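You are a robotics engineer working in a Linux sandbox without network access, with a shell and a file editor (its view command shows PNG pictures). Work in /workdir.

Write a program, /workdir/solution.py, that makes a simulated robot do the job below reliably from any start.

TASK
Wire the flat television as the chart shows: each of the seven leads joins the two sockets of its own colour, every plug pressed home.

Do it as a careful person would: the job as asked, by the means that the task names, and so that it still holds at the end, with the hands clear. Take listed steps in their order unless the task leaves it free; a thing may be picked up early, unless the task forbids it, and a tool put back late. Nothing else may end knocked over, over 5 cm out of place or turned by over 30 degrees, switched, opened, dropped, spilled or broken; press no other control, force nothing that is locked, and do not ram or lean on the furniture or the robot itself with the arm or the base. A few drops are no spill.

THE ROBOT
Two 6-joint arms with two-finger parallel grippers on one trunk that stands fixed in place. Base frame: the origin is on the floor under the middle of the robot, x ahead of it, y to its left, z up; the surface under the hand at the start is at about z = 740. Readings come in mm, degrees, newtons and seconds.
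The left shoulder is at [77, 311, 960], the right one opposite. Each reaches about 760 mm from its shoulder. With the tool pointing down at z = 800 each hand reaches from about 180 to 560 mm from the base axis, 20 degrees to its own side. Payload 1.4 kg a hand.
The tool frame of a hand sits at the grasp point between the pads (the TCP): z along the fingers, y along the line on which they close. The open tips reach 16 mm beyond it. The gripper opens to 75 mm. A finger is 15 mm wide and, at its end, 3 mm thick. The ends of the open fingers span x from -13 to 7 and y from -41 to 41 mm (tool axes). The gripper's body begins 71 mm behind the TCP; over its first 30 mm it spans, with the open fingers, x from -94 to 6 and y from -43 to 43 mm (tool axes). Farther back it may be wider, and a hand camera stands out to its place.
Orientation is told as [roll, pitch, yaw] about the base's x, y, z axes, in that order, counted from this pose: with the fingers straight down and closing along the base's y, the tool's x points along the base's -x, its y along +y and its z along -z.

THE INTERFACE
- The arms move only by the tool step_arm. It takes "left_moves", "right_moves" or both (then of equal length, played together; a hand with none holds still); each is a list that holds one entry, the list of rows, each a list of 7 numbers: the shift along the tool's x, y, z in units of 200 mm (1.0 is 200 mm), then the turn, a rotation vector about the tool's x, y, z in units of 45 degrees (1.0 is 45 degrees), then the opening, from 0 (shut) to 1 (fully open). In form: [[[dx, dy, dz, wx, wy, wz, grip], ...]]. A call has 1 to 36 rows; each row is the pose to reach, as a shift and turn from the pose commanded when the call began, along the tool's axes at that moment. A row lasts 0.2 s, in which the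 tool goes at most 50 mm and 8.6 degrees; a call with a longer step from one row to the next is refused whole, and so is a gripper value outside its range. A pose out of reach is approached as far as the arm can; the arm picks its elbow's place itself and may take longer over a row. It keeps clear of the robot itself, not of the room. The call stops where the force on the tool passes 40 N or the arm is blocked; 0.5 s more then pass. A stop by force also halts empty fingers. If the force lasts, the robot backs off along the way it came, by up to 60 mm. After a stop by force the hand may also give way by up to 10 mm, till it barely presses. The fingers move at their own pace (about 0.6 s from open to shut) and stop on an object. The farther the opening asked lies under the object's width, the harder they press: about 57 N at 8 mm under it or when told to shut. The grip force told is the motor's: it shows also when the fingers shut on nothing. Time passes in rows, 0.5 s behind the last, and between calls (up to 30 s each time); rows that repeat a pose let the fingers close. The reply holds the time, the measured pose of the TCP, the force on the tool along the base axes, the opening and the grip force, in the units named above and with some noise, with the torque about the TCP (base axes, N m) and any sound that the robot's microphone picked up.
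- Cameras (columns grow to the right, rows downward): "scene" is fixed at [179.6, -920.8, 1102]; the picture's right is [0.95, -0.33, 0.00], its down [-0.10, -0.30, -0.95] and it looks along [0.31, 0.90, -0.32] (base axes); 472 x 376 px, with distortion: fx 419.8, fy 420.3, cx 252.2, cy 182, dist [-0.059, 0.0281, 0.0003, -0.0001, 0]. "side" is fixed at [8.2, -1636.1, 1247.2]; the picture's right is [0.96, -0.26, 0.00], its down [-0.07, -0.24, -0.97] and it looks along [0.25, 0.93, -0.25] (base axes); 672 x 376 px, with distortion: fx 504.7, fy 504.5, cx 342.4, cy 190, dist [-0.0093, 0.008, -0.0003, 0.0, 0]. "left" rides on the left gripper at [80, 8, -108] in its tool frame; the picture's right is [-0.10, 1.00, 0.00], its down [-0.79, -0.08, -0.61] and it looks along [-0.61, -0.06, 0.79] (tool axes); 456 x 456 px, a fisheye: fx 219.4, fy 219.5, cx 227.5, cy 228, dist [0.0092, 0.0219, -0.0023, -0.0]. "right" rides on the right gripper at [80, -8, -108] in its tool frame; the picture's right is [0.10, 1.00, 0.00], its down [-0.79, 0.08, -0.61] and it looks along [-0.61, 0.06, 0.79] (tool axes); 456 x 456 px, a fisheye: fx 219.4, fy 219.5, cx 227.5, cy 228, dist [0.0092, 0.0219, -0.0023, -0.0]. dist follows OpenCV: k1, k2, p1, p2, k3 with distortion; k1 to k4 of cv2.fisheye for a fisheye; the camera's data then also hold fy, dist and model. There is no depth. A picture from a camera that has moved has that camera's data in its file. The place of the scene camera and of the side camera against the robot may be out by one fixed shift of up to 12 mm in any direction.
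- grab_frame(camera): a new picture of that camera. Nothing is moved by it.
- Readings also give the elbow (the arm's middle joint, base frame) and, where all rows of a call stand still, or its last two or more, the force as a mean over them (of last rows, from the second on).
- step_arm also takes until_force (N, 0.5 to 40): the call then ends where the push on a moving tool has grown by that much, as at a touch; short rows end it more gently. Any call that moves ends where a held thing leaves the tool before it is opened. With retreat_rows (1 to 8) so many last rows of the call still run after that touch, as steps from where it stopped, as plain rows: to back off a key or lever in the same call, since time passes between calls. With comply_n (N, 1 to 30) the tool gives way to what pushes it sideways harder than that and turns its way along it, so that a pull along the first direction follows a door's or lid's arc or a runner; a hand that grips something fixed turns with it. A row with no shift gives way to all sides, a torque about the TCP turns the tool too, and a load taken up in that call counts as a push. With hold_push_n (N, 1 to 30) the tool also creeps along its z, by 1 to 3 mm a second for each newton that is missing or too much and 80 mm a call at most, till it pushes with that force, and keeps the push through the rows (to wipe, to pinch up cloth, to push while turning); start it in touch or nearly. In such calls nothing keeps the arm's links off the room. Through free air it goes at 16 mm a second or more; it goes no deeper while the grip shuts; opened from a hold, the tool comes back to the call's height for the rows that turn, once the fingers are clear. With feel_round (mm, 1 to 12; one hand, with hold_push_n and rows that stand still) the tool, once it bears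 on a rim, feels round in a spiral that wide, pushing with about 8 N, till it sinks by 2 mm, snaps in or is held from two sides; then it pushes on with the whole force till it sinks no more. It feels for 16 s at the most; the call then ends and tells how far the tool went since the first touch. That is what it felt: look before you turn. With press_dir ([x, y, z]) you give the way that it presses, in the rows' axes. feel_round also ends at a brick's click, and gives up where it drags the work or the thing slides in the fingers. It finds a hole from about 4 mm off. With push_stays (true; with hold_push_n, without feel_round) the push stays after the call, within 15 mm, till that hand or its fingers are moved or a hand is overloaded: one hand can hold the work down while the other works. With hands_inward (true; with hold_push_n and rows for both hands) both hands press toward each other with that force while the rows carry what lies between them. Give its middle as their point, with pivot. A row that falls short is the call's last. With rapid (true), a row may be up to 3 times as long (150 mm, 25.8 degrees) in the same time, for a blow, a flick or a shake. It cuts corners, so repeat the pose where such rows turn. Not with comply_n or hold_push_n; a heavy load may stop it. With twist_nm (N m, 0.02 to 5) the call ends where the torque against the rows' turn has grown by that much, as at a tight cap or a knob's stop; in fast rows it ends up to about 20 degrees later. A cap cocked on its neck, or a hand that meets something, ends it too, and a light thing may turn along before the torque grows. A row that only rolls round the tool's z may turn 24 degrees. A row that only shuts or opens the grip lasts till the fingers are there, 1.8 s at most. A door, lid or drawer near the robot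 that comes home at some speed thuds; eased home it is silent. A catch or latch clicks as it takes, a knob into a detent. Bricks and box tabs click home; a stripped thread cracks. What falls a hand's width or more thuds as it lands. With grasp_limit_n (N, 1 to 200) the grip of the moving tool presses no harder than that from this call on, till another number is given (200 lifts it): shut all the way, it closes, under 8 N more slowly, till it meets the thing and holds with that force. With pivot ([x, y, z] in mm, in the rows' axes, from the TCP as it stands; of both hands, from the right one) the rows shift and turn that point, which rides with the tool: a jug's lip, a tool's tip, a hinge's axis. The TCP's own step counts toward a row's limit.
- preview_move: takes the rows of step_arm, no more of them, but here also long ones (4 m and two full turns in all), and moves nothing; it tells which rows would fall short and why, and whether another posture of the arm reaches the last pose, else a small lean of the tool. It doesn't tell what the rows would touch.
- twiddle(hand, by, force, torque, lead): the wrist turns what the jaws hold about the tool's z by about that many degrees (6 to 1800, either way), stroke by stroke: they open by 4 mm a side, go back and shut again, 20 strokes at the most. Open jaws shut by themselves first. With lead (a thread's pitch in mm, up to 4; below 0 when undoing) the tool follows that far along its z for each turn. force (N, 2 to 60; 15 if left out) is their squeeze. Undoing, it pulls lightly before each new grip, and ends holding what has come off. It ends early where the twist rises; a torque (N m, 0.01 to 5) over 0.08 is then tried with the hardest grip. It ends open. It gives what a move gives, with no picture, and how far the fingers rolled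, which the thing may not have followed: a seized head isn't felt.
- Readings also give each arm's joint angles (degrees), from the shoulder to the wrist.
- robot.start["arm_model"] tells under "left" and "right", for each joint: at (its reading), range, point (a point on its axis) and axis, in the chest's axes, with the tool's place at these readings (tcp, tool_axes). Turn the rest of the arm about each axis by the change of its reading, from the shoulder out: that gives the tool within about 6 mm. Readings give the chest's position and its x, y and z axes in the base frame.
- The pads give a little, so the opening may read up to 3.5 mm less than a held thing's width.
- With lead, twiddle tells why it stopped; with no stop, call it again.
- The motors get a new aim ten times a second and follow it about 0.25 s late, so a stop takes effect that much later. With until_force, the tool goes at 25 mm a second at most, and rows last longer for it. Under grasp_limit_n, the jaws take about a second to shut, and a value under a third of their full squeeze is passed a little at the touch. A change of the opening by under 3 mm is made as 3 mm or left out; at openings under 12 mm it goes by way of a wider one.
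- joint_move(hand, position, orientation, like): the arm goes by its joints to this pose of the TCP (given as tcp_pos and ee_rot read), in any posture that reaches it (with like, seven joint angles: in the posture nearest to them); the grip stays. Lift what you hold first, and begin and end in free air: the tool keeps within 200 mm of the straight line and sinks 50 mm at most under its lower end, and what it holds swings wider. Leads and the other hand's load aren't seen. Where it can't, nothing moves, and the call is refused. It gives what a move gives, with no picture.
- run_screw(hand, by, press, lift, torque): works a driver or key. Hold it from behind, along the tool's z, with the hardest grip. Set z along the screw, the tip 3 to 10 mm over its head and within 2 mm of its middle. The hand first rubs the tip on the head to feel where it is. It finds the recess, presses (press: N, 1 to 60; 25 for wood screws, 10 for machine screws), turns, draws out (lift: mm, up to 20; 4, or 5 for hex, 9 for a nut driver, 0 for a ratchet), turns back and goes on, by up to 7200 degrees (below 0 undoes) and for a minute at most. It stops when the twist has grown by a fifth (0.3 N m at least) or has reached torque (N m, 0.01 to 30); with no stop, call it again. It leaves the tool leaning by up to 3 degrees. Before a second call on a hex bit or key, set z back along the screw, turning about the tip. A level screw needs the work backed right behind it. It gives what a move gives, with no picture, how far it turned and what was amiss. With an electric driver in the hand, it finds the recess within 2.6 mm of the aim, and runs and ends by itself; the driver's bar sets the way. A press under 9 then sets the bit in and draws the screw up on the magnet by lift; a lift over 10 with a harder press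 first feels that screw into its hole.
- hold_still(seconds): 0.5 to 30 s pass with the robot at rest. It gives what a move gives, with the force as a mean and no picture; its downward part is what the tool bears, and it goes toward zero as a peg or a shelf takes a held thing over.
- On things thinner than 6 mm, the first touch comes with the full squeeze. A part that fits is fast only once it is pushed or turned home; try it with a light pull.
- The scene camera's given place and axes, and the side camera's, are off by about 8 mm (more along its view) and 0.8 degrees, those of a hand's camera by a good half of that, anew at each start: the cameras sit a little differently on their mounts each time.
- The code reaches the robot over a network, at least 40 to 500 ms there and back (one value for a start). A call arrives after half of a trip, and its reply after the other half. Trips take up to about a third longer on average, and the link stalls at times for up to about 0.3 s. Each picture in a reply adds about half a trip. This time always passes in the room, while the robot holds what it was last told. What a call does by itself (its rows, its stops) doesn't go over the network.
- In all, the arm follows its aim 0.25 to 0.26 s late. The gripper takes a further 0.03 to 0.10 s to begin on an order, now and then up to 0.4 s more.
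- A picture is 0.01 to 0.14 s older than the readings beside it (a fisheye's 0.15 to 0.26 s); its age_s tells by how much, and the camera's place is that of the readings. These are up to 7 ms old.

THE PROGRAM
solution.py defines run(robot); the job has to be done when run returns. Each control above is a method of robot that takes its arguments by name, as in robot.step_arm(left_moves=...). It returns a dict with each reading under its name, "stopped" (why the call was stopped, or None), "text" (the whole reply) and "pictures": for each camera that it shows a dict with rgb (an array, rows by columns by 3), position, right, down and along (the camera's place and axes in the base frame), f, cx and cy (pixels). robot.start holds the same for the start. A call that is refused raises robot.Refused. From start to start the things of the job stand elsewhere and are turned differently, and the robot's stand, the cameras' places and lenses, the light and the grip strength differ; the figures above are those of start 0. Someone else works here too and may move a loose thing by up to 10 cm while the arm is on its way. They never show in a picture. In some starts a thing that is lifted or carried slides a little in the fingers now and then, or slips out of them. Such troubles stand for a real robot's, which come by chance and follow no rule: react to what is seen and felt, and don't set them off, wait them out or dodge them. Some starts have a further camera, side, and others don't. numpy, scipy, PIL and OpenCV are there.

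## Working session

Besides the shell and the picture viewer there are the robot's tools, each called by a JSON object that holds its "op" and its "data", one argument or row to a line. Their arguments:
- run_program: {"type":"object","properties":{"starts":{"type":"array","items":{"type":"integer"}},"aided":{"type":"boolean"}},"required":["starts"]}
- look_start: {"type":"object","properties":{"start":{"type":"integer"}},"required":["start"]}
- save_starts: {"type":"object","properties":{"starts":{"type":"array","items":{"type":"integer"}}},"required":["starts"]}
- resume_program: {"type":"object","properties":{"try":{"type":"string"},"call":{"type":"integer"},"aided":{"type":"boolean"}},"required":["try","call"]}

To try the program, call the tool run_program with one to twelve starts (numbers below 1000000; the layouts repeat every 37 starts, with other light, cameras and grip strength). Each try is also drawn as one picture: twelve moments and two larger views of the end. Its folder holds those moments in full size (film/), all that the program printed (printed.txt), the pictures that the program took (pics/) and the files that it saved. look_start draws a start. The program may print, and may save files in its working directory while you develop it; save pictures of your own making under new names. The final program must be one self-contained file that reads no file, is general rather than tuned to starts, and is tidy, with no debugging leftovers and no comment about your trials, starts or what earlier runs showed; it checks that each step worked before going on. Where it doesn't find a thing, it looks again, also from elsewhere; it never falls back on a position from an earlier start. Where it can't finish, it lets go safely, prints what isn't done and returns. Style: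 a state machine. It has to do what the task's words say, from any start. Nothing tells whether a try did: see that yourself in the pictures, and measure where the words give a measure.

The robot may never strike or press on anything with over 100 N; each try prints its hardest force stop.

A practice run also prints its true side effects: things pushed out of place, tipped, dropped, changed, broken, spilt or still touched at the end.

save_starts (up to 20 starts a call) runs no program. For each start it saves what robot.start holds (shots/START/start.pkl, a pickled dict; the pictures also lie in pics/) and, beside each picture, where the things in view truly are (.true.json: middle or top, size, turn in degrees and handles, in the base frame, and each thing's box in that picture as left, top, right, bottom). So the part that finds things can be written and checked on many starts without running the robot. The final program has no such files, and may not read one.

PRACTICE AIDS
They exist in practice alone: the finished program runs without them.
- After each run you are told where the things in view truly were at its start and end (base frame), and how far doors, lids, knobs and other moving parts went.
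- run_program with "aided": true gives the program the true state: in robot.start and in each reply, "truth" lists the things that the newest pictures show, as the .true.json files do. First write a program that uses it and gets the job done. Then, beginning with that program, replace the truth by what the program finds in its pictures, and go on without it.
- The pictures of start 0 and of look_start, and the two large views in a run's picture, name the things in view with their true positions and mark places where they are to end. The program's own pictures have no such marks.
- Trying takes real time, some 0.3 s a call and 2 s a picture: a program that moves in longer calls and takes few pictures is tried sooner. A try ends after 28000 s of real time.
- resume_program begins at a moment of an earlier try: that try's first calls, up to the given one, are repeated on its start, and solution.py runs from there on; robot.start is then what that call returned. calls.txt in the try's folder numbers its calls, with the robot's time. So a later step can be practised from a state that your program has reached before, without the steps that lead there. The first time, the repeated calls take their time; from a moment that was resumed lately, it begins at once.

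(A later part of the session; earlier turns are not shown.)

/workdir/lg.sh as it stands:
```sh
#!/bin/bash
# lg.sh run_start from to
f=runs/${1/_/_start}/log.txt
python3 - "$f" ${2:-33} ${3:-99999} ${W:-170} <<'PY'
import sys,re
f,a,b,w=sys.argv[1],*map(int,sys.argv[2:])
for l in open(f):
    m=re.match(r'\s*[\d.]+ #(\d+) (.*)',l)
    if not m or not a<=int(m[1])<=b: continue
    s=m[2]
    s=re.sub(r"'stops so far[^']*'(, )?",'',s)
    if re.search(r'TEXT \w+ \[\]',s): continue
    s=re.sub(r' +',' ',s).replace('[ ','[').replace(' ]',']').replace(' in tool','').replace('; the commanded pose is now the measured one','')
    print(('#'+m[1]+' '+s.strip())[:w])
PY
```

```bash
cd /workdir && python sm.py 044
```

```text
3: [None] SV#0 [green] F#32 TO#49 TO#66 TH#83 S#96+P S#109+P [white] F#121 TH#136 TO#149 TH#169 S#182+P TO#194 S#211+P [red] F#223 TO#238 TO#255 TH#273 S#289+P S#303+P [blue] F#316 TO#333 TH#346 S#359+P S#375+P [brown] F#387 TH#402 S#415+P TO#429 S#442+P [yellow] F#454 TH#469 S#484-+P TO#510 S#523+P [orange] F#537 TO#552 TH#569 S#588+P TO#600 S#617+P [None] I#628 END#652
8: [None] SV#0 [blue] F#32 TO#47 TH#64 S#77+P S#97+P [green] F#113 TO#128 TO#145 TH#163 S#178+P S#193+P [orange] F#210 TO#225 TH#242 S#259!the hand is held back S#276+P TO#304!gives TO#320!bad TO#339 TO#356 S#371+P [yellow] F#387 TO#402 TO#419 TH#432 S#447+P S#459+P [white] F#473 TO#488 TO#505 TH#521 S#536+P S#550+P [red] F#566 TH#581 TO#596!reach TO#605 TH#622 S#635+P TO#651 S#664+P [brown] F#683 TH#698 S#713+P TO#727 S#740+P [None] I#752 END#776
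9: [None] SV#0 [blue] F#32 TO#47 TH#62 S#77+P S#95+P [green] F#111 TO#126 TO#143 TH#160 S#173+P S#185+P [yellow] F#200 TH#215 TO#228 TH#248 S#275+P TO#292 S#309+P [orange] F#327 TO#342 TH#359 S#375+P TO#393 S#408+P [white] F#419 TH#434 TO#447 TH#467 S#484+P TO#500 S#517+P [red] F#531 TH#546 TO#561 TH#581 S#598+P TO#624 S#637+P [brown] F#652 TH#667 TO#682 TH#703 S#718+P TO#730 S#747+P [None] I#759 END#783
11: [None] SV#0 [blue] F#32 TO#47 TO#64 TH#77 S#92-+P S#116+P [green] F#130 TO#145!bad TO#158 TO#178!reach TO#183 TH#203 S#218+P S#237+P [yellow] F#251 TH#266 S#281-+P TO#310!bad TO#323 TO#340 S#357+P [orange] F#372 TO#387 TH#404 S#417+P TO#447!pinch TO#462 S#475+P [white] F#494 TO#509 TO#526 TH#543 S#558+P S#572+P [red] F#587 TH#602 TO#615 TH#635 S#650+P TO#666 S#679+P [brown] F#701 TH#716 TO#729 TH#749 S#764+P TO#779 S#796+P [None] I#811 END#835
15: [None] SV#0 [blue] F#32 TO#47 TO#64 TH#77 S#94+P S#116+P [green] F#132 TO#147 TO#164 TH#181 S#196+P S#210+P [orange] F#224 TO#239 TH#256 S#270+P TO#290 S#305+P [yellow] F#324 TO#339 TO#356 TH#372 S#389+P S#404+P [white] F#419 TO#434 TO#451 TH#466 S#481+P S#497+P [red] F#511 TH#526 TO#541 TH#562 S#577+P TO#591 S#604+P [brown] F#623 TH#640 TO#655 TH#675 S#692+P TO#711 S#728+P [None] I#742 END#766
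18: [None] SV#0 [green] F#32 TO#53 TH#66 S#81+P S#96+P [white] F#110 TH#125 TO#138 TH#158 S#175+P TO#189 S#206+P [red] F#220 TH#235 S#248+P S#269+P [blue] F#283 TO#298 TO#315 TH#332 S#345+P S#359+P [yellow] F#373 TH#388 TO#403 TH#423 S#438+P TO#455 S#472+P [orange] F#486 TO#501 TH#518 S#531+P TO#544 S#561+P [brown] F#576 TO#593!pinch TO#616 TH#633 S#647+P TO#659 S#676+P [None] I#690 END#714
23: [None] SV#0 [blue] F#32 TO#47 TO#67 TH#80 S#95+P S#129+P [orange] F#152 TO#171 TH#188 S#203+P TO#221 S#240+P [brown] F#262 TH#277 TO#292 TH#312 S#327!the hand is held back S#344!the hand is held back TO#360 TH#383 S#407+P TO#426 S#439+P [red] F#452 TO#469 TO#486 TH#499 S#512+P S#526+P [white] F#540 TO#561 TH#578 S#591+P TO#607 S#624+P [green] F#642 TO#661 TO#678 TH#692 S#712+p+P S#745+P [yellow] F#762 TH#777 TO#790 TH#810 S#825+P TO#840 S#857-+P [None] I#884 END#908
25: [None] SV#0 [blue] F#32 TO#47 TO#64 TH#77 S#90-+p S#132+P S#148+P [green] F#160 TO#177 TO#194 TH#212!noplug TH#218!pinch TH#235!OOR TH#246 S#269!the hand is held back S#287!the hand is held back TO#305 TH#331!gives TO#366 TH#392!gives TH#412!noplug TH#418!gives TH#440!noplug LAY#449 F#453!gives F#471!reach F#476!gives F#494!far F#498!far F#520!gives F#550!far F#560!gone F#577!gone F#602!gone F#627!gives F#669!far F#691!gone F#716!gone [yellow] F#741 TO#756 TO#776 TH#793 S#811+P S#823+P [white] F#838 TH#855 S#870+P TO#889 S#904+P [red] F#921 TH#936 S#951+P TO#985!bad TO#1002 TO#1019 S#1036+P [orange] F#1048 TO#1063 TH#1080 S#1093+P TO#1111 S#1131+P [brown] F#1145 TO#1162 TO#1179 TH#1192 S#1205+P S#1223+P [None] I#1236 END#1260
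{'END': 8, 'F': 70, 'F!far': 4, 'F!gives': 4, 'F!gone': 5, 'F!reach': 1, 'I': 8, 'LAY': 1, 'S': 116, 'S!the hand is held back': 5, 'SV': 8, 'TH': 79, 'TH!OOR': 1, 'TH!gives': 3, 'TH!noplug': 3, 'TH!pinch': 1, 'TO': 115, 'TO!bad': 4, 'TO!gives': 1, 'TO!pinch': 2, 'TO!reach': 2, 'enterFalse': 5, 'enterTrue': 112, 'pressFalse': 2, 'pressTrue': 110}
```

```bash
cd /workdir && cat l2.sh; ./l2.sh 044_25 160 455 | cut -c1-200 | grep -v "   opt" | head -230
```

```text
#!/bin/bash
W=${W:-130} ./lg.sh $1 $2 $3 | grep -v "opt \|gripcost\|push ${X:+\|$X}" | sed 's/ err.*$//'
#160 rise lag [15.6 15.5]
#160 FETCH green right ('right', ('green', 1), 90, False) {}
#162 lead green 0.94 [428.1 415.1 744.] [647.2 324.5 744.]
#162 pick left 0.80 [431. 414. 759.] 87 False
#165 lead green 0.99 [427.7 416.1 744.] [512.9 384.7 744.]
#165 plug l 0.72 [11.8 0.7 60.4] 89 88 d [-0.6 5.3 2.6 -0.7 -1.9 -2.9]
#165 pick left 0.80 [429. 416. 760.] 87 False
#167 plug l 0.82 [3.6 -2.9 34.6] 88 90 d [-0.3 1.6 0.7 -0.4 0.6 2.2]
#169 plug l 0.78 [2.1 -1.5 20.9] 86 90 d [0.5 1. 0.1 1.7 -0.2 0.4]
#171 plug l 0.79 [2.3 3.6 9.6] 87 -89 d [-4.5 1.7 0.7 -0.8 -3.1 1.]
#173 plug l 0.79 [4.6 -1.2 9.1] 88 90 d [2.2 2.1 1.9 -0.2 1.6 -0.3]
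#174 grip left 0 gap 12.1 z [432.1 419.4 758.7]
#177 plug l 0.64 [3.6 -0.1 9.3] 87 -90 d [-0.1 -1.9 0.2 -0.2 1.4 0.5]
#177 TAKE_OVER green right -90 ('right', ('green', 1), 90, False) {'left': (87, 3, 'n')}
#177 pass 0.27 [362. -44. 1070.] [-106. 61. -61.] [23. 40. -136.]
#179 plug l 0.65 [5.2 0.3 7.3] 88 87 d [0.3 -2. 1.5 0.5 0.7 -2.8]
#179 plug l 0.58 [7.3 0.4 4.8] 92 87 d [0.4 -4.6 3.5 4.8 1. -2.7]
#179 plug l 0.48 [7.4 0.4 4.8] 92 87 d [0.4 -4.7 3.6 4.9 1. -2.7]
#181 hands 1.64 skew [0. 0. 0.] -> [1.6 -1.4 2.9] giver [26.7 -10.3 56.7]
#184 hands 1.71 skew [2.1 -0.7 2.4] -> [3.1 -2.3 1.2] giver [23.6 -6.4 33.1]
#187 hands 1.68 skew [3.2 -2.2 1.6] -> [3.6 -2. 1.4] giver [21.8 -8.8 19.2]
#190 hands 1.65 skew [3.9 -1.9 1.6] -> [2.9 -1.9 1.2] giver [21.2 -8.1 6.5]
#191 grip right 0 gap 10.9 z [343.9 -46.7 1065.2]
#192 grip left 26.0 gap 26.1 z [362.2 -42.7 1074.9]
#194 plug r 0.85 [18.2 0.3 6.5] -90 -2 d [0.1 0.3 -1. 2.1 -0.2 -1.6]
#194 TAKE_OVER green left 52 ('right', ('green', 1), 90, False) {'right': (-90, 12, 'w')}
#194 pass 0.58 [399. 41. 1069.] [78. 31. 140.] [-11. 89. -61.]
#197 plug r 0.89 [18.6 0.2 6.] -91 0 d [-0.5 0.2 -0.4 -1.8 -0.6 0.2]
#199 hands 1.54 skew [0. 0. 0.] -> [-2.9 2.9 0.4] giver [15. -10.2 69.]
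#202 hands 1.72 skew [-4.1 2.6 -0.7] -> [-1.4 4.7 0.3] giver [8.1 -13.4 51.8]
#205 hands 1.82 skew [-1.8 4.7 -0.1] -> [-0.7 4.6 0.1] giver [15.9 -8.6 36.8]
#208 hands 1.75 skew [-1.1 4.4 -0.5] -> [-0.8 4.3 -0.1] giver [18.7 -6.5 23.]
#209 grip left 0 gap 12.1 z [375.7 64.7 1074.8]
#210 grip right 26.0 gap 25.7 z [397.2 38.6 1072.9]
#212 plug l 0.84 [2.3 -0. 14.3] 53 -89 d [-0. 2.1 0.4 0.2 0.3 1.2]
#212 plug l 0.76 [1.7 -0.3 18.1] 62 -89 d [-0.3 5.4 2.1 8.7 0.9 1.4]
#212 plug l 0.68 [1.8 -0.3 17.8] 62 -89 d [-0.3 5.1 2.1 8.7 0.9 1.4]
#212 TAKE_HANGING green right 52 ('right', ('green', 1), 90, False) {'left': (53, 3, 'n')}
#212 offer 1.10 [409. 39. 1141.] [-78. 50. -136.]
#215 plug r 0.04 [36.4 -9.1 90.7] 49 -73 d [14. -7. 13.6 4.4 1.7 -52.9]
#215 plug r 0.15 [-53.9 45.6 87.7] 41 -30 d [-56. 27.9 -57.4 14.8 -4.2 -9.8]
#215 plug r 0.32 [-44.2 37.6 72.4] 100 -15 d [-36.4 26.6 -59.6 22.9 58.2 -17.4]
#217 plug r 0.00 [21.6 15.3 87.7] 40 3 d [-2.6 -20.4 -9.9 -16. -8.4 -17.3]
#217 plug r 0.03 [-41.4 41.3 64.1] 52 27 d [-13.9 11.5 -73.7 2.3 -0.3 7.9]
#217 plug r -0.18 [26.6 35.5 97.1] 51 19 d [0. 0. 0. 0. 0. -0.]
#217 SETBACK the hanging plug is not to be seen
#217 RECOVER green right {'left': (53, 3, 'n')}
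#218 TAKE_HANGING green right 64 ('left', ('green', 0), -90, False) {'left': (53, 3, 'n')}
#218 offer 0.32 [434. 66. 1098.] [-16. 31. 118.]
#221 plug r 0.29 [32.6 13.8 269.2] 43 89 d [43.4 -157.8 56.8 19.5 6.2 19.2]
#221 plug r 0.06 [56.1 1.6 98.] 63 70 d [-0. -0. 0. 0. 0. 0.]
#221 plug r 0.06 [56.1 1.6 98.] 63 70 d [-0. -0. 0. -0. 0. -0.]
#223 plug r 0.07 [40.2 36.3 39.3] 70 64 d [38. 19.5 -22.1 -4.2 -18.2 -33.4]
#223 plug r 0.67 [-38.2 92.5 117.9] 60 -42 d [-35.3 -75. -56.3 4.2 0.2 38.5]
#225 plug r 0.73 [10.5 4.2 59.7] 68 52 d [-6. 2.4 -0.2 3.5 2.2 -48.2]
#227 plug r 0.65 [6.1 0.5 38.3] 68 74 d [0.8 1.7 1.5 3.7 0.7 -0.6]
#229 plug r 0.66 [3.7 0.5 26.1] 67 73 d [0.9 -1.9 -0.3 4.7 1.7 -0.8]
#231 plug r 0.58 [3.2 0.2 12.5] 64 73 d [0.2 -0.1 -0. 7.9 2.2 -0.2]
#231 plug r 0.92 [2.7 0.2 13.] 66 -5 d [0.3 -0.8 -0.3 3.9 5.8 -78.2]
#232 grip right 0 gap 15.2 z [464.9 84.9 949.7]
#233 grip right 44.0 gap 44.5 z [465.5 85.9 949.3]
#234 SETBACK the plug is not well between the fingers
#234 RECOVER green right {'left': (53, 3, 'n')}
#235 TAKE_HANGING green right 64 ('left', ('green', 1), -90, False) {'left': (53, 3, 'n')}
#235 offer 0.30 [402. -9. 1095.] [-56. 32. -125.]
#238 plug r 0.47 [-3.3 -25.9 69.7] 27 2 d [-10.8 -22.7 -51.6 -8.5 -34.8 -26.4]
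#238 plug r 0.61 [10.9 -22.2 32.8] 91 -84 d [25.2 -38.8 -56.2 22.9 21.8 67.4]
#238 plug r 0.62 [11.1 -22.2 32.4] 91 -84 d [25.6 -39. -56.2 23. 21.7 67.2]
#240 plug r -0.15 [31.5 74.2 72.1] 77 -30 d [0.8 -0.9 2. -1.4 -5.9 12.9]
#240 plug r -0.02 [57.2 86.1 49.3] 56 26 d [-10. -31.7 18. -27.1 13.9 78.]
#242 plug r 0.84 [24.3 9.7 47.8] 41 61 d [4.5 -16. 13.8 -31.2 -10.3 -36.3]
#244 plug r 0.47 [1.8 1.6 35.4] 65 -90 d [-2. -1.2 -2.6 -7.5 -10. 0.9]
#244 plug r 0.47 [1.8 1.6 35.4] 64 -90 d [-2.1 -1.2 -2.6 -7.9 -10. 1.]
#245 TEXT step_arm ['right hand out of reach, approached as far as the arm can: row 9 (row 9: the arm would meet the other arm; sh
#245 ARMS dist [15. 6. -8. -8. -2. 1. 4. 6. 9. 11. 11. 11. 11.]
#245 SETBACK a move was stopped (out of reach)
#245 RECOVER green right {'left': (53, 3, 'n')}
#246 TAKE_HANGING green right 64 ('left', ('green', 0), -90, False) {'left': (53, 3, 'n')}
#246 offer 0.32 [409. 84. 1110.] [-25. 30. 114.]
#249 plug r 0.01 [39.8 36.8 77.] 50 -55 d [2.5 29. -20.3 2.2 -16.2 -77.]
#249 plug r -0.18 [62.6 9.7 78.8] 65 21 d [0. 0. 0. 0. 0. 0.]
#249 plug r -0.10 [43.3 -46.5 30.7] 46 -74 d [13.1 -63.6 -40.4 17.7 -14.9 -94.1]
#251 plug r -0.18 [13.5 -134.5 45.1] 71 37 d [-11. -55.8 -38. 1.5 5.4 43.3]
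#251 plug r 0.73 [15.9 -151.6 39.3] 68 -77 d [-2.8 -72.1 -38.4 -0.2 3.3 -70.7]
#253 plug r 0.77 [66.6 73.3 54.9] 74 -68 d [2.4 -5.5 2.4 -1.3 -0.6 -8.9]
#255 plug r 0.78 [-1.7 -15.2 38.] 74 86 d [0.1 -1.4 -1.8 0.8 0.2 2.3]
#257 plug r 0.89 [12.6 -8.9 12.5] 73 -89 d [0.5 1.2 0.4 2.1 0.4 -0.9]
#259 plug r 0.87 [2.5 -6. 13.9] 70 -89 d [-0.4 0. 0.1 2.2 -0.1 0.2]
#261 plug r 0.87 [5.7 -6.8 4.6] 70 -89 d [-0.1 -0.1 -0.1 2.2 0.1 -0.4]
#263 plug r 0.83 [4.1 -7.1 5.1] 70 -89 d [-0.2 0.2 -0. 2.6 -0. -0.3]
#265 plug r 0.83 [2.9 -7.9 5.5] 69 -89 d [0.1 0.1 -0. 2.8 0.1 0.5]
#267 plug r 0.84 [4.4 -6.5 6.] 70 -90 d [-0.2 -0.1 -0.1 2.7 -0. -0.7]
#268 grip right 0 gap 12.1 z [441.1 64.5 944.3]
#269 plug r 0.91 [4.9 -0.1 6.8] 71 89 d [-0.1 0.6 0.7 -1.4 -0.6 -0.8]
#269 SEAT green right ('left', ('green', 0), -90, False) {'left': (53, 3, 'n'), 'right': (71, 3, 'n')}
#272 plug l 0.73 [3.3 0.1 12.5] 53 -88 d [0.1 0. 0.1 -0. -1. 1.5]
#272 tip [38.7 -4.9 53.1] h 68.7 rot [11.5 9.3 -5.1]
#274 plug l 0.81 [3.5 0.1 12.7] 53 -89 d [0.1 0. 0.2 -0. 0.2 0.6]
#274 tip [38.9 -14.2 19.2] h 34.7 rot [12.5 9.1 -3.]
#276 plug l 0.78 [3.5 0.1 12.7] 53 -89 d [0.1 0. 0. 0. -0.3 0.9]
#276 tip [17.2 -6.7 12.9] h 20.6 rot [10.9 11.4 -3.3]
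#282 plug l 0.69 [3.3 0. 12.6] 53 -88 d [0. 0. -0.2 -0. -0.9 1.6]
#282 tip [34. -17.7 16.9] h 30.8 rot [-12. 10.8 -0.8]
#284 plug l 0.86 [3.4 0. 12.7] 53 -89 d [0. 0. -0.1 0. -0.1 1.3]
#284 tip [16.6 -12.1 12.3] h 19.6 rot [-12.2 12.1 -1.7]
#287 SETBACK the hand is held back
#287 RECOVER green right {'left': (53, 3, 'n'), 'right': (71, 3, 'n')}
#287 SEAT green right ('left', ('green', 1), -90, False) {'left': (53, 3, 'n'), 'right': (71, 3, 'n')}
#290 plug l 0.74 [3.3 0. 12.6] 53 -89 d [0. 0. -0.1 -0. -1. 1.4]
#290 tip [39.3 -15.9 59.2] h 75.2 rot [10. 9.6 -3.7]
#292 plug l 0.67 [3.4 -0. 12.7] 53 -88 d [-0. 0. 0.1 -0. -1.1 1.7]
#292 tip [40.1 -20.8 26.8] h 42.9 rot [11.5 9.3 -4.5]
#294 plug l 0.83 [3.4 0. 12.7] 53 -88 d [0. 0. -0. -0. -0.6 1.7]
#294 tip [22.7 -4.6 21.4] h 31.1 rot [12.7 10.6 -3.2]
#300 plug l 0.83 [3.5 0.1 12.8] 53 -89 d [0.1 0. 0.2 -0. -0.1 1.]
#300 tip [36.6 -24.4 23.3] h 38.3 rot [-12.3 10.8 -1.]
#302 plug l 0.76 [3.5 -0.1 12.7] 53 -88 d [-0.1 0. -0. -0. -0.2 1.7]
#302 tip [27. -5.4 26.5] h 37.3 rot [-10.4 10. -0.9]
#305 SETBACK the hand is held back
#305 RECOVER green right {'left': (53, 3, 'n'), 'right': (71, 3, 'n')}
#305 TAKE_OVER green left -90 ('right', ('green', 0), 90, False) {'left': (53, 3, 'n'), 'right': (71, 3, 'n')}
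#305 offer 0.31 [387. -15. 1099.] [48. 33. 121.]
#305 lower left [424. 29. 930.] [-103. 37. 9.]
#307 grip left 44.0 gap 44.1 z [417.5 -11.2 936.1]
#308 pass 0.55 [322. 18. 1040.] [109. 57. 54.] [-16. 48. 152.]
#310 plug r 0.84 [4.9 -0.1 7.1] 70 89 d [-0.1 0.3 0.1 -0.5 0.5 -0.9]
#312 hands 1.81 skew [0. 0. 0.] -> [0.5 1.3 1.9] giver [24.7 -10.5 48.9]
#315 hands 1.87 skew [0.2 0.8 1.5] -> [1.5 2.2 1.7] giver [34.3 -16.8 31.2]
#318 hands 1.86 skew [1.4 1.8 1.4] -> [1.4 2.1 1.3] giver [28.1 -4.7 18.4]
#321 hands 1.93 skew [1.3 1.7 1.1] -> [1. 2.1 1.3] giver [25.9 -0.2 6.5]
#324 hands 1.93 skew [0.9 1.8 1.1] -> [1.2 2.2 1.8] giver [24.6 1.2 7.]
#327 hands 1.92 skew [1.2 2. 1.5] -> [1. 2.4 1.6] giver [24.2 1.8 7.2]
#328 grip left 0 gap 10.9 z [287.3 14.8 1031.4]
#329 grip right 26.0 gap 26.1 z [308.6 14.5 1042.6]
#331 plug l 0.67 [16.2 -0.3 9.9] -89 0 d [2.5 -0.3 1.1 -2.9 0.3 0.1]
#331 plug l 0.65 [16.3 -0.3 9.7] -85 0 d [2.4 -0.3 1. -2.9 4.2 0.]
#331 plug l 0.58 [16.3 -0.3 9.7] -86 0 d [2.3 -0.3 1. -2.9 4.1 0.]
#331 TAKE_HANGING green right 52 ('right', ('green', 0), 90, False) {'left': (-89, 10, 'w')}
#331 offer 0.46 [380. 53. 1086.] [-67. 52. -125.]
#335 plug r 0.03 [-15. -76.4 174.6] 33 -57 d [114.3 -33.7 10.3 19.5 7.2 72.1]
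#335 plug r 0.33 [-17.4 -53.7 73.8] 15 -37 d [49. 12.6 -55.2 41.2 10.4 92.3]
#335 plug r 0.85 [-6.9 -48.3 54.3] 47 71 d [31.2 26.2 -59.4 24.2 -40.6 22.1]
#337 plug r -0.11 [38. -42.7 74.6] 61 2 d [5.5 6.9 2.1 -14.9 -5.3 -31.1]
#337 plug r 0.48 [-15.8 -2. 86.6] 77 27 d [19.5 -51.2 -31.4 8.1 -33.5 4.]
#339 plug r 0.13 [-38.7 -25.3 62.3] 15 73 d [-0.6 12.5 0.4 4.9 -17.7 -28.1]
#339 plug r 0.40 [-14.8 -20.1 75.4] 50 -26 d [-6.2 32.3 19. -32.9 9.1 46.9]
#339 offer 0.52 [447. 7. 1138.] [-91. 77. -123.]
#342 plug r 0.61 [42.7 -19.4 93.7] -130 -3 d [-18.6 5.3 20.8 -49.8 45.6 -41.2]
#342 plug r 0.65 [42.7 -19.4 93.8] -155 1 d [-18.7 5.2 20.9 -52. 50.7 -41.]
#344 plug r 0.89 [50.9 56.7 51.6] 66 71 d [10.5 4.9 1.6 -13.5 1.3 -78.]
#346 plug r 0.75 [5.9 -10.2 43.2] 62 34 d [-8.5 -0.6 4.7 3. 0.8 1.7]
#346 offer 0.32 [440. -13. 1139.] [-93. 78. -126.]
#349 plug r 0.82 [20.1 1.1 70.2] 94 47 d [2.9 4.9 -9.4 -1.4 -0.4 0.1]
#351 plug r 0.63 [40.7 -40.1 80.2] 56 33 d [2.5 0.1 2.2 -3. -2.3 -2.4]
#353 plug r 0.71 [-2.7 -9.4 40.7] 55 87 d [-1.9 3.7 -1.9 -0.4 1.9 4.3]
#355 plug r 0.69 [-1.2 -10.2 30.] 52 87 d [-0.5 -1.6 1.3 0.1 0.5 0.4]
#357 plug r 0.93 [1.7 -7.3 30.1] 44 89 d [5.5 -15.5 3.5 8.8 1.7 1.2]
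#359 plug r 0.88 [-3.1 -0.5 30.9] 41 87 d [0.1 -13.9 5.3 13.4 -1.4 -1.5]
#361 plug r 0.72 [-2.2 2.4 31.8] 48 83 d [-2.6 -2. -1.9 10.7 0.9 -4.5]
#363 plug r 0.90 [13.3 0.7 7.4] 56 86 d [-3.6 27. -1.6 5.9 -0.6 2.4]
#365 plug r 0.92 [13. 2. 3.7] 54 87 d [-1. -2.1 2.2 9. 0.6 0.5]
#365 SETBACK the fingers do not get round the plug
#365 RECOVER green right {'left': (-89, 10, 'w')}
#366 TAKE_OVER green right 52 ('right', ('green', 1), 90, False) {'left': (-89, 10, 'w')}
#366 pass 0.30 [376. -17. 1096.] [-98. 58. -75.] [16. 57. -140.]
#368 plug l 0.89 [16.5 0. 10.4] -90 1 d [0.5 0. -0.3 -1.1 -0.2 1.1]
#370 hands 1.57 skew [0. 0. 0.] -> [1.5 -2.2 2.] giver [10.2 8.3 71.5]
#373 hands 1.64 skew [1.5 -1.9 2.] -> [3.3 -3.6 2.5] giver [18.4 -0.2 50.8]
#376 hands 1.67 skew [3.1 -3.5 2.3] -> [3.3 -3.2 1.7] giver [17.8 -3.9 34.4]
#379 hands 1.68 skew [3.2 -3.1 1.6] -> [3.4 -3.6 1.5] giver [18.7 -4.3 22.1]
#382 hands 1.65 skew [3.1 -3.4 1.3] -> [2.9 -3.5 2.7] giver [19.3 -5.7 21.7]
#385 hands 1.66 skew [2.8 -3.4 2.7] -> [3. -3. 1.4] giver [19.8 -8.2 22.8]
#388 hands 1.67 skew [3. -3. 1.3] -> [3.5 -3.4 1.4] giver [19.7 -5.9 23.1]
#389 grip right 0 gap 12.5 z [340.7 -29.3 1096.6]
#390 grip left 26.0 gap 25.7 z [366.6 -23.9 1099.1]
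#392 plug r 0.88 [5.6 -0.3 11.3] 53 -88 d [-0.3 -0.7 -1.8 0.1 1.4 1.6]
#392 TAKE_HANGING green left 64 ('right', ('green', 1), 90, False) {'right': (53, 2, 'n')}
#392 offer 0.32 [432. -99. 1096.] [15. 29. -114.]
#395 plug l 0.27 [97.8 15.5 81.1] 47 58 d [-20. -2.4 44.9 -5.1 22.9 57.5]
#395 plug l 0.62 [-26. -14.3 54.7] 53 54 d [11.8 16.8 -79.8 44. -16.6 55.7]
#397 plug l 0.79 [58.6 19.9 74.4] 75 28 d [-4.7 4.8 1.3 -13.7 -7.3 -2.1]
#399 plug l 0.88 [7.1 13.3 35.] 75 89 d [-1.9 -0.5 -1. -1. -5. 0.5]
#401 plug l 0.85 [12.6 15.3 37.7] 62 89 d [-2.2 -7. 9.9 1.2 -8.1 -2.]
#403 plug l 0.73 [4.3 10.7 37.6] 61 83 d [-4.4 -17.2 4.7 2.1 3. -6.6]
#405 plug l 0.91 [6.2 13.1 37.2] 72 68 d [-4.2 -14. 1.2 -6.2 -0.5 -15.7]
#407 plug l 0.87 [-1.4 15.9 33.9] 71 60 d [-2.6 -3.5 -12.3 -8.5 12.3 -7.]
#409 plug l 0.88 [-1.2 15.8 32.4] 71 61 d [1. -0.2 -1.9 -6.8 -2.8 1.9]
#411 plug l 0.87 [0.8 16.2 29.] 75 62 d [-1.2 3. -1.7 -7.4 -3.2 0.6]
#411 SETBACK the fingers do not get round the plug
#411 RECOVER green left {'right': (53, 2, 'n')}
#412 TAKE_HANGING green left 64 ('right', ('green', 1), 90, False) {'right': (53, 2, 'n')}
#412 offer 0.32 [424. -54. 1079.] [54. 34. 127.]
#415 plug l 0.32 [109.8 -10.7 70.3] 50 57 d [-10.4 -25.9 27.3 -12. -26.8 -34.]
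#415 plug l 0.31 [125.8 12.6 77.9] 38 90 d [13.5 -29. 44. -29.3 -12.5 -3.8]
#415 plug l 0.31 [125.7 12.6 77.8] 38 90 d [13.5 -29.1 43.9 -29.6 -12.4 -4.]
#417 plug l 0.18 [113.4 78. 109.3] 108 73 d [15.1 22.4 68.9 44.3 -0.6 -49.1]
#417 plug l 0.33 [119.2 61.9 74.7] 58 15 d [-18.2 5. 59.7 -8.7 5.7 68.3]
#417 plug l 0.38 [116.3 53. 63.1] 59 10 d [-30.9 2.8 52.3 22.8 15.3 61.8]
#417 SETBACK the hanging plug is not to be seen
#417 RECOVER green left {'right': (53, 2, 'n')}
#418 TAKE_HANGING green left 64 ('right', ('green', 0), 90, False) {'right': (53, 2, 'n')}
#418 offer 0.30 [357. -22. 1110.] [64. 36. 131.]
#421 plug l 0.14 [52.3 -6.1 63.9] 32 -89 d [-7.2 -10.4 -21.1 -34. 0.1 4.2]
#421 plug l 0.24 [-46.2 30.4 127.7] 23 -16 d [23.2 88.9 -87. -29.1 39. 67.3]
#421 plug l -0.16 [67.8 0.5 81.8] 66 88 d [0. 0. 0. 0. 0. -0.]
#423 plug l 0.05 [96.7 83.8 85.3] 58 -10 d [7.6 -0.7 50. 9.1 13.9 41.9]
#423 plug l 0.41 [110.8 72.4 75.7] 57 -68 d [-10.4 -5.7 58.7 11.7 38.2 -21.]
#423 plug l 0.30 [107. 68. 70.3] 47 -63 d [-15.9 -5.7 53. 4.3 42.9 -20.5]
#425 plug l -0.18 [40.2 -70.1 89.2] 70 43 d [1.4 6.6 -4.5 2.3 2.4 -27.9]
#425 plug l 0.34 [99.1 -92.6 89.5] 97 29 d [-10.6 -21.7 50.5 -3.8 55.9 -16.7]
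#427 plug l -0.05 [20. 0.4 83.3] 63 -37 d [2.1 39. 13.2 -9.8 -10. 53.3]
#427 plug l -0.06 [-9.7 25. 7.6] 70 80 d [26.5 -19. -43.9 3.1 -1.2 -9.6]
#429 plug l -0.02 [-11.8 -2.6 84.3] 64 -85 d [-6.1 67.9 -3.1 -2.2 6.7 5.6]
#429 plug l -0.01 [7.7 22.8 -5.9] 80 74 d [19.9 -22.4 -21.5 11.9 11.5 -14.1]
#431 plug l 0.02 [2.9 -4.2 47.2] 80 66 d [-6.2 40.5 0.4 11. 13.4 -21.8]
#431 plug l 0.13 [-0.7 -23.8 -9.7] 63 82 d [-25.6 -10.4 -25.5 -3.4 -0.9 -7.3]
#433 plug l -0.04 [1.1 20.3 28.5] 67 -80 d [15.8 35.1 -2.5 0.9 -1.4 10.6]
#433 plug l 0.26 [6.2 -23.3 -19.6] 75 -89 d [-27.1 -11.7 -17. 9.2 13.6 2.6]
#435 plug l 0.02 [7.4 19. 6.9] 81 -84 d [15.9 12.1 -5.3 14.4 -6.4 6.]
#435 plug l -0.02 [10.6 17.8 -18.8] 59 -62 d [15. -12.7 -12.9 -6.9 0.6 29.6]
#437 plug l 0.02 [0.4 20.3 10.8] 76 -87 d [14.3 18.3 -9. 10.3 -4.7 3.3]
#437 plug l 0.31 [-7.7 -28.6 3.] 71 89 d [-34.6 13.7 -19.2 5.7 10.2 0.8]
#439 plug l 0.05 [5.6 19.5 8.2] 74 -84 d [14. 13.8 -5.3 8.1 -9.1 6.]
#439 plug l -0.03 [11.7 22.8 -23.2] 67 49 d [17.8 -17.3 -12.8 -1.3 6.5 -40.]
#439 SETBACK the fingers do not get round the plug
#439 RECOVER green left {'right': (53, 2, 'n')}
#440 TAKE_HANGING green left 64 ('right', ('green', 1), 90, False) {'right': (53, 2, 'n')}
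#440 offer 0.32 [439. -54. 1090.] [30. 27. -117.]
#443 plug l 0.28 [119.5 48.1 84.7] 78 35 d [0.7 -44.7 47.5 -25.1 -9.3 56.]
#443 plug l 0.44 [115.7 42.7 61.9] 46 -28 d [-19.3 -46.9 34.9 -17.6 13.6 -3.4]
```

View /workdir/runs/044_start25/film.png

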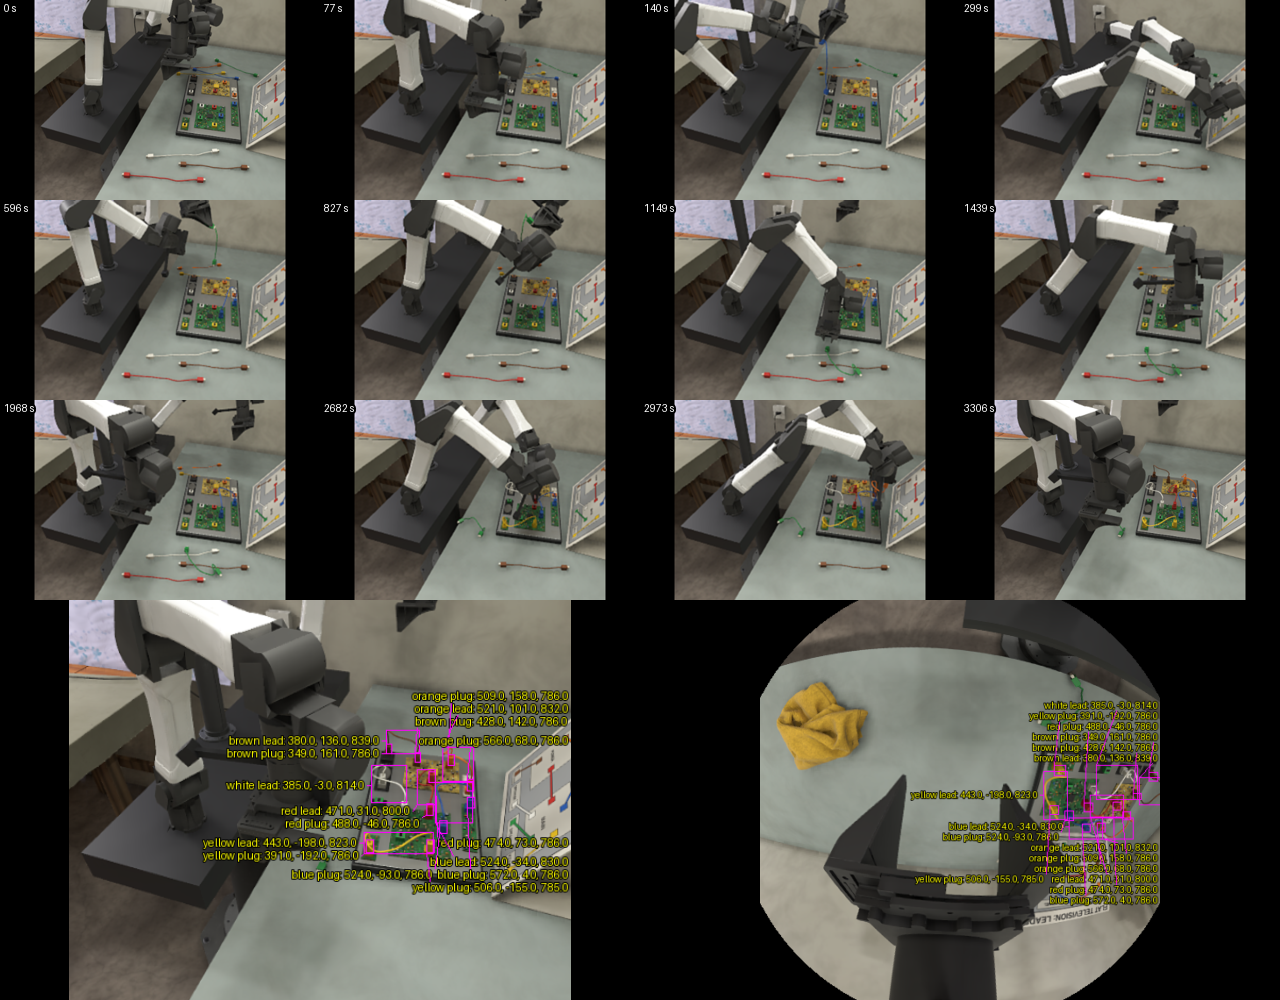

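```bash
cd /workdir && cat dev/lv.py | head -40; R=228 S=400 N=4 RAW=1 python dev/lv.py 044_25:177-224
```

```text
from u import *
def looks(run):
    d=glob.glob(f'/workdir/runs/{run}')[0]; L=pickle.load(open(d+'/L.pkl','rb'))
    fs=sorted((f for f in glob.glob(d+'/pics/*.png') if '/000_' not in f),key=lambda f:int(os.path.basename(f).split('_')[0]))
    for r,f in zip(L,fs): r['file']=f
    return L
def mkview(r):
    p=dict(r['pic']); p['rgb']=cv2.imdecode(p['rgb'],1) if p['rgb'] is not None else cv2.imread(r['file'])[:,:,::-1]; return View(p,r['tool'],r['mount'],r['gap'],r['bal'])
def show(r,rad=45,sc=4,gain=150,draw=True):
    v=mkview(r); pts=[]; c=None; t=f"#{r['n']} {r['h'][0]} {r['state']}"
    for f in r['fits']:
        if f[0]=='plug':
            _,col,prior,spread,pose,fo=f; P=PLUGS[col].outline(v,pose)[0]; pts.append((v.project(put(pose,P)),(0,0,255) if not pts else (255,0,255))); c=v.project(put(pose,[(0,0,3)]))[0]; t+=f' {fo:.2f}'
        if f[0]=='tv':
            P=TV_SHARP.outline(v,f[1])[0]; pts.append((v.project(put(f[1],P)),(255,255,0)))
        if f[0]=='lead' and f[2] is not None and f[3]>.4: pts.append((v.project(f[2]),(0,0,255)))
    if c is None or rad>200: c=(228,228); sc=rad*sc/228; rad=228
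    return label(crop(v,c,rad,sc,pts if draw else [],gain),t)
if __name__=='__main__':
    ims=[]; rad=float(os.environ.get('R',45)); sc=float(os.environ.get('S',340))/2/rad
    for a in sys.argv[1:]:
        run,ns=a.split(':'); L=looks(run.replace('_','_start'))
        for n in ns.split(','):
            lo,hi=(n.split('-')*2)[:2]
            ims+=[show(r,rad,sc,draw=not os.environ.get('RAW')) for r in L if int(lo)<=r['n']<=int(hi)]
    sheet(ims,int(os.environ.get('N',4)))
```

View /workdir/v/a.png

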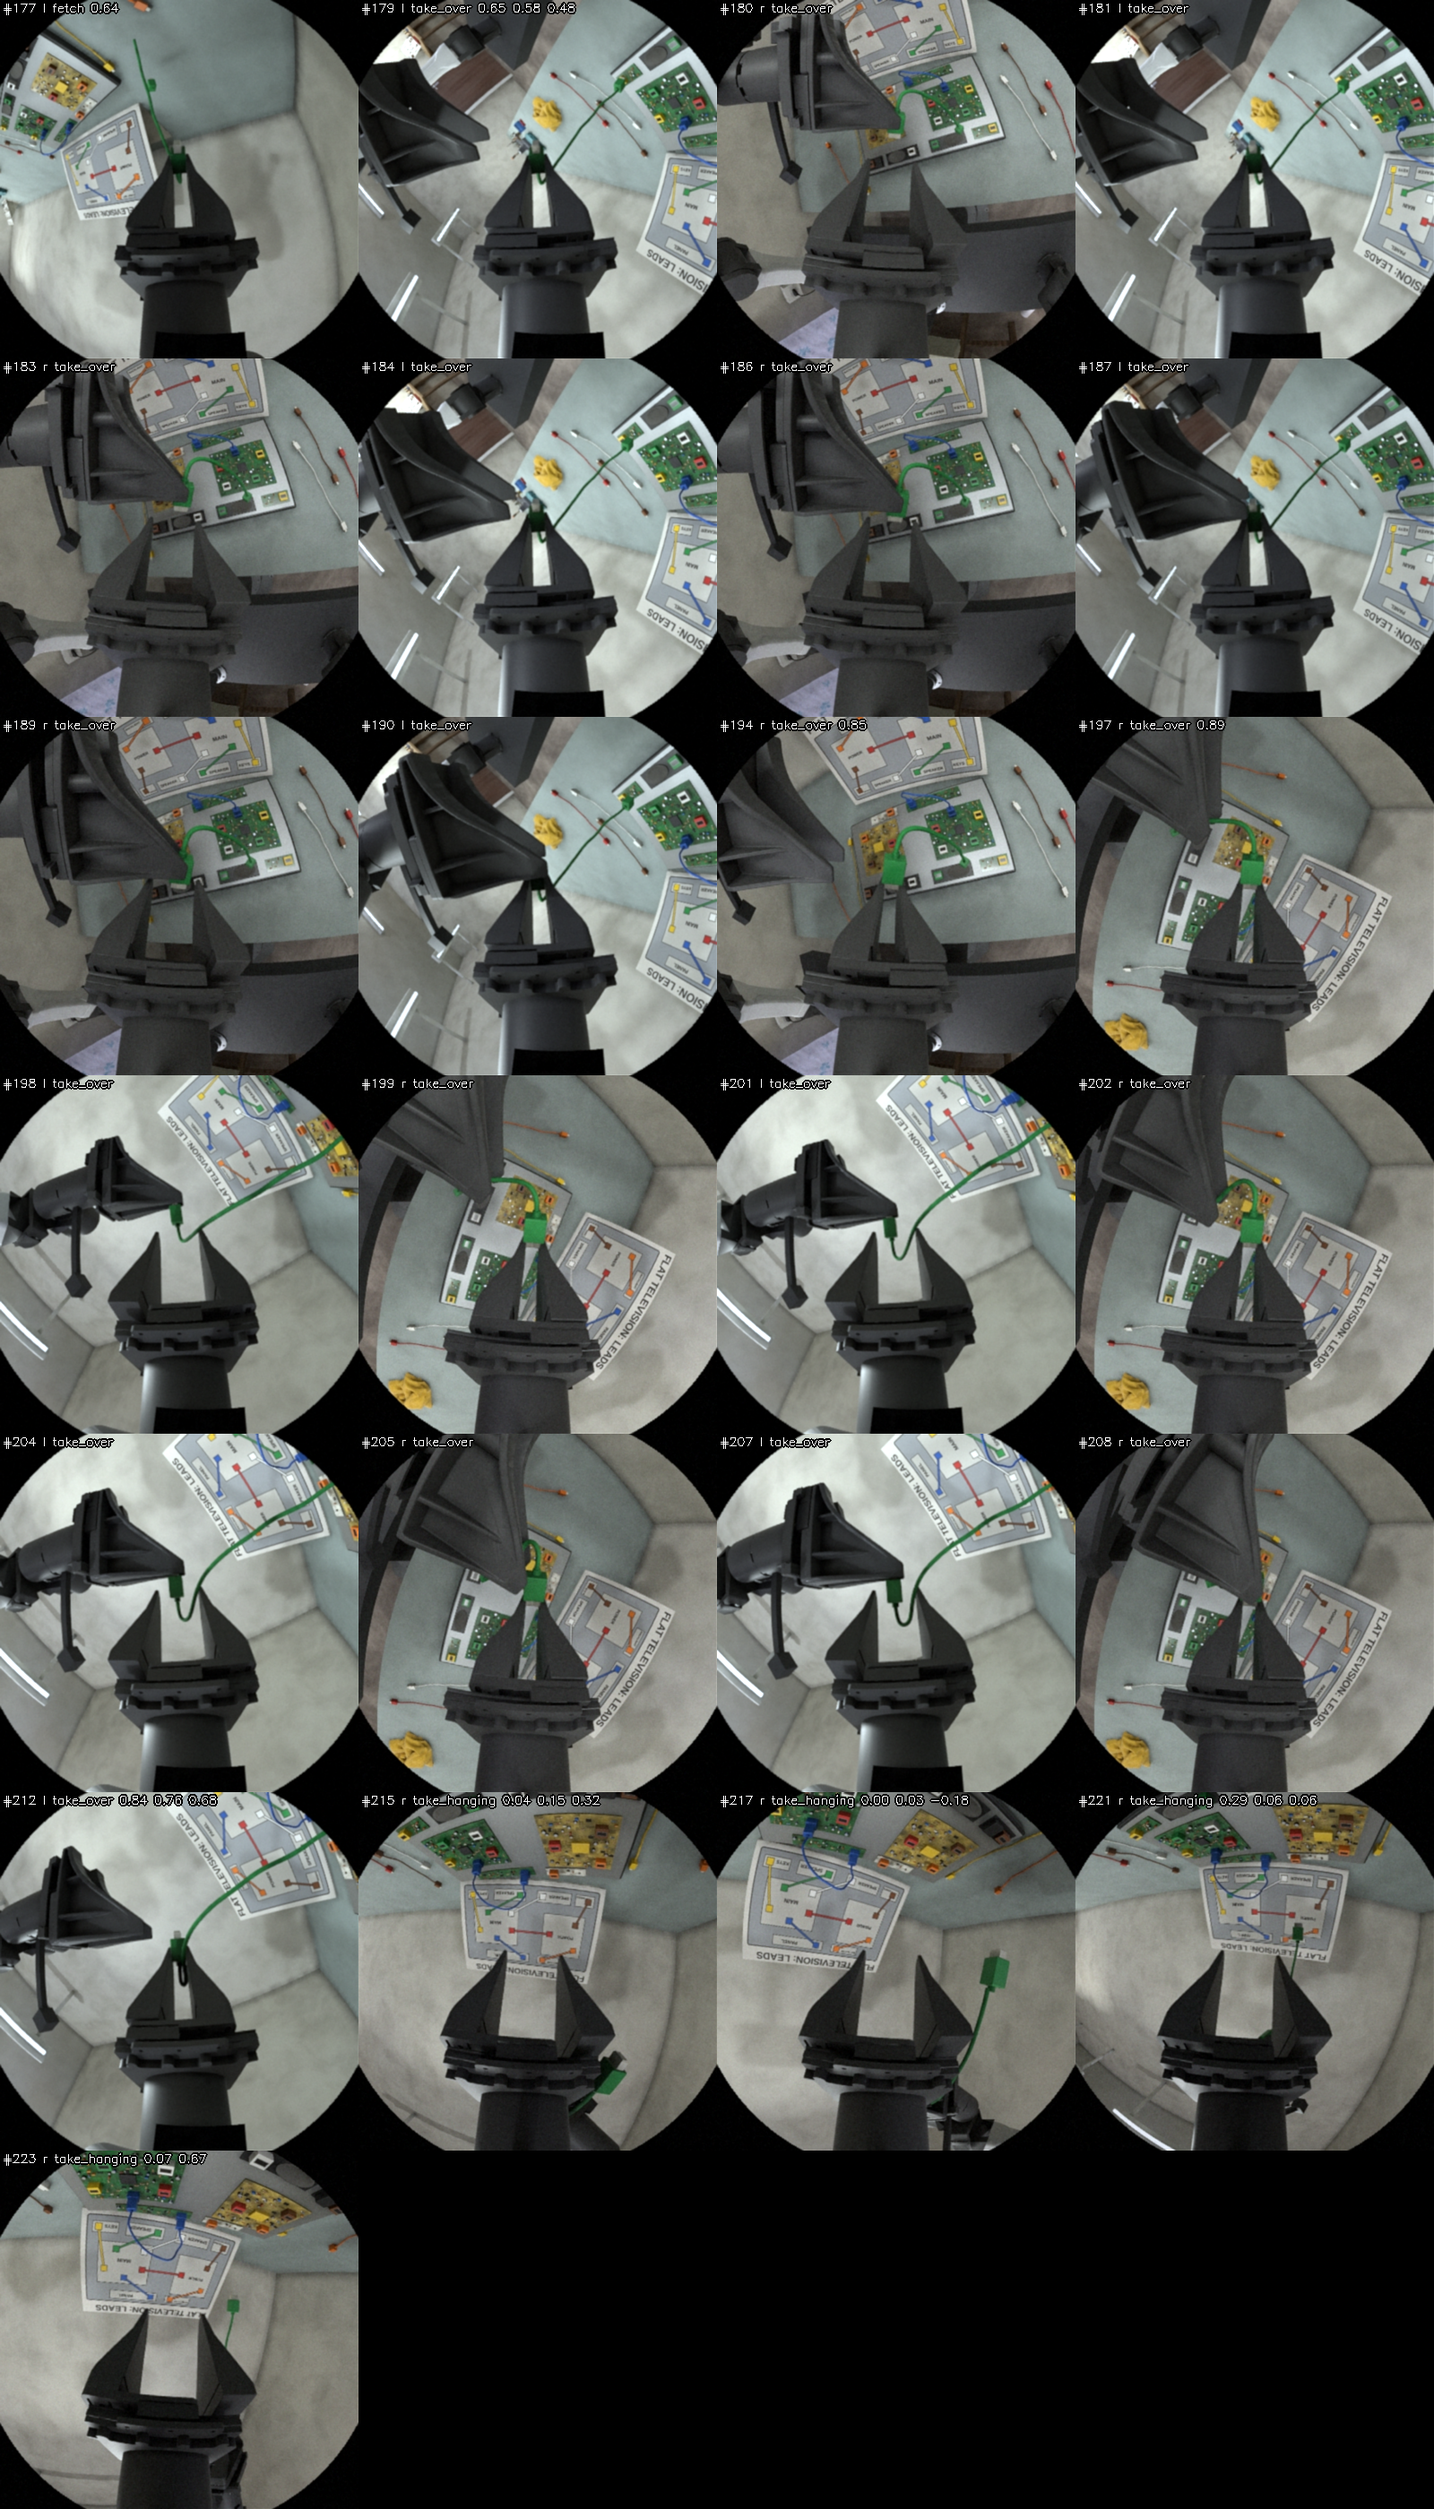

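```bash
cd /workdir && R=228 S=400 N=4 RAW=1 python dev/lv.py 044_25:251-253,269-310; ./lg.sh 044_25 269 308 | grep -v "plug\|push" | cut -c1-200
```

```text
#269 SEAT green right ('left', ('green', 0), -90, False) {'left': (53, 3, 'n'), 'right': (71, 3, 'n')}
#272 tip [38.7 -4.9 53.1] h 68.7 rot [11.5 9.3 -5.1]
#274 tip [38.9 -14.2 19.2] h 34.7 rot [12.5 9.1 -3.]
#276 tip [17.2 -6.7 12.9] h 20.6 rot [10.9 11.4 -3.3]
#282 tip [34. -17.7 16.9] h 30.8 rot [-12. 10.8 -0.8]
#284 tip [16.6 -12.1 12.3] h 19.6 rot [-12.2 12.1 -1.7]
#287 SETBACK the hand is held back
#287 RECOVER green right {'left': (53, 3, 'n'), 'right': (71, 3, 'n')}
#287 SEAT green right ('left', ('green', 1), -90, False) {'left': (53, 3, 'n'), 'right': (71, 3, 'n')}
#290 tip [39.3 -15.9 59.2] h 75.2 rot [10. 9.6 -3.7]
#292 tip [40.1 -20.8 26.8] h 42.9 rot [11.5 9.3 -4.5]
#294 tip [22.7 -4.6 21.4] h 31.1 rot [12.7 10.6 -3.2]
#300 tip [36.6 -24.4 23.3] h 38.3 rot [-12.3 10.8 -1.]
#302 tip [27. -5.4 26.5] h 37.3 rot [-10.4 10. -0.9]
#305 SETBACK the hand is held back
#305 RECOVER green right {'left': (53, 3, 'n'), 'right': (71, 3, 'n')}
#305 TAKE_OVER green left -90 ('right', ('green', 0), 90, False) {'left': (53, 3, 'n'), 'right': (71, 3, 'n')}
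#305 opt 6 0.31 [387. -14.6 1099.5 48. 33.3 121.2] 0.4
#305 opt 6 0.43 [398.5 -4.3 1120.3 21.9 40.1 -105.4] 0.4
#305 opt 6 0.38 [396. -98.5 1091.5 3.3 32. 72.9] 0.4
#305 offer 0.31 [387. -15. 1099.] [48. 33. 121.]
#305 lower left [424. 29. 930.] [-103. 37. 9.]
#307 grip left 44.0 gap 44.1 z [417.5 -11.2 936.1]
#308 opt 6 0.65 [366.1 -149.2 1037.3 82.6 41.1 -177.5] 0.2
#308 opt 6 0.55 [322.4 18.2 1040.5 109.3 56.8 54.1] 0.2
#308 opt 6 0.68 [303.4 97. 1036.5 117.5 65. 63.9] 0.2
#308 opt 6 0.68 [319.4 22.3 1056.6 24.4 40.3 -137.1] 0.2
#308 opt 6 0.88 [312.3 21.5 1013.2 37.8 29.4 -120.5] 0.2
#308 opt 6 0.64 [317.3 36.2 1059.5 17.5 27.1 209.3] 0.2
#308 pass 0.55 [322. 18. 1040.] [109. 57. 54.] [-16. 48. 152.]
```

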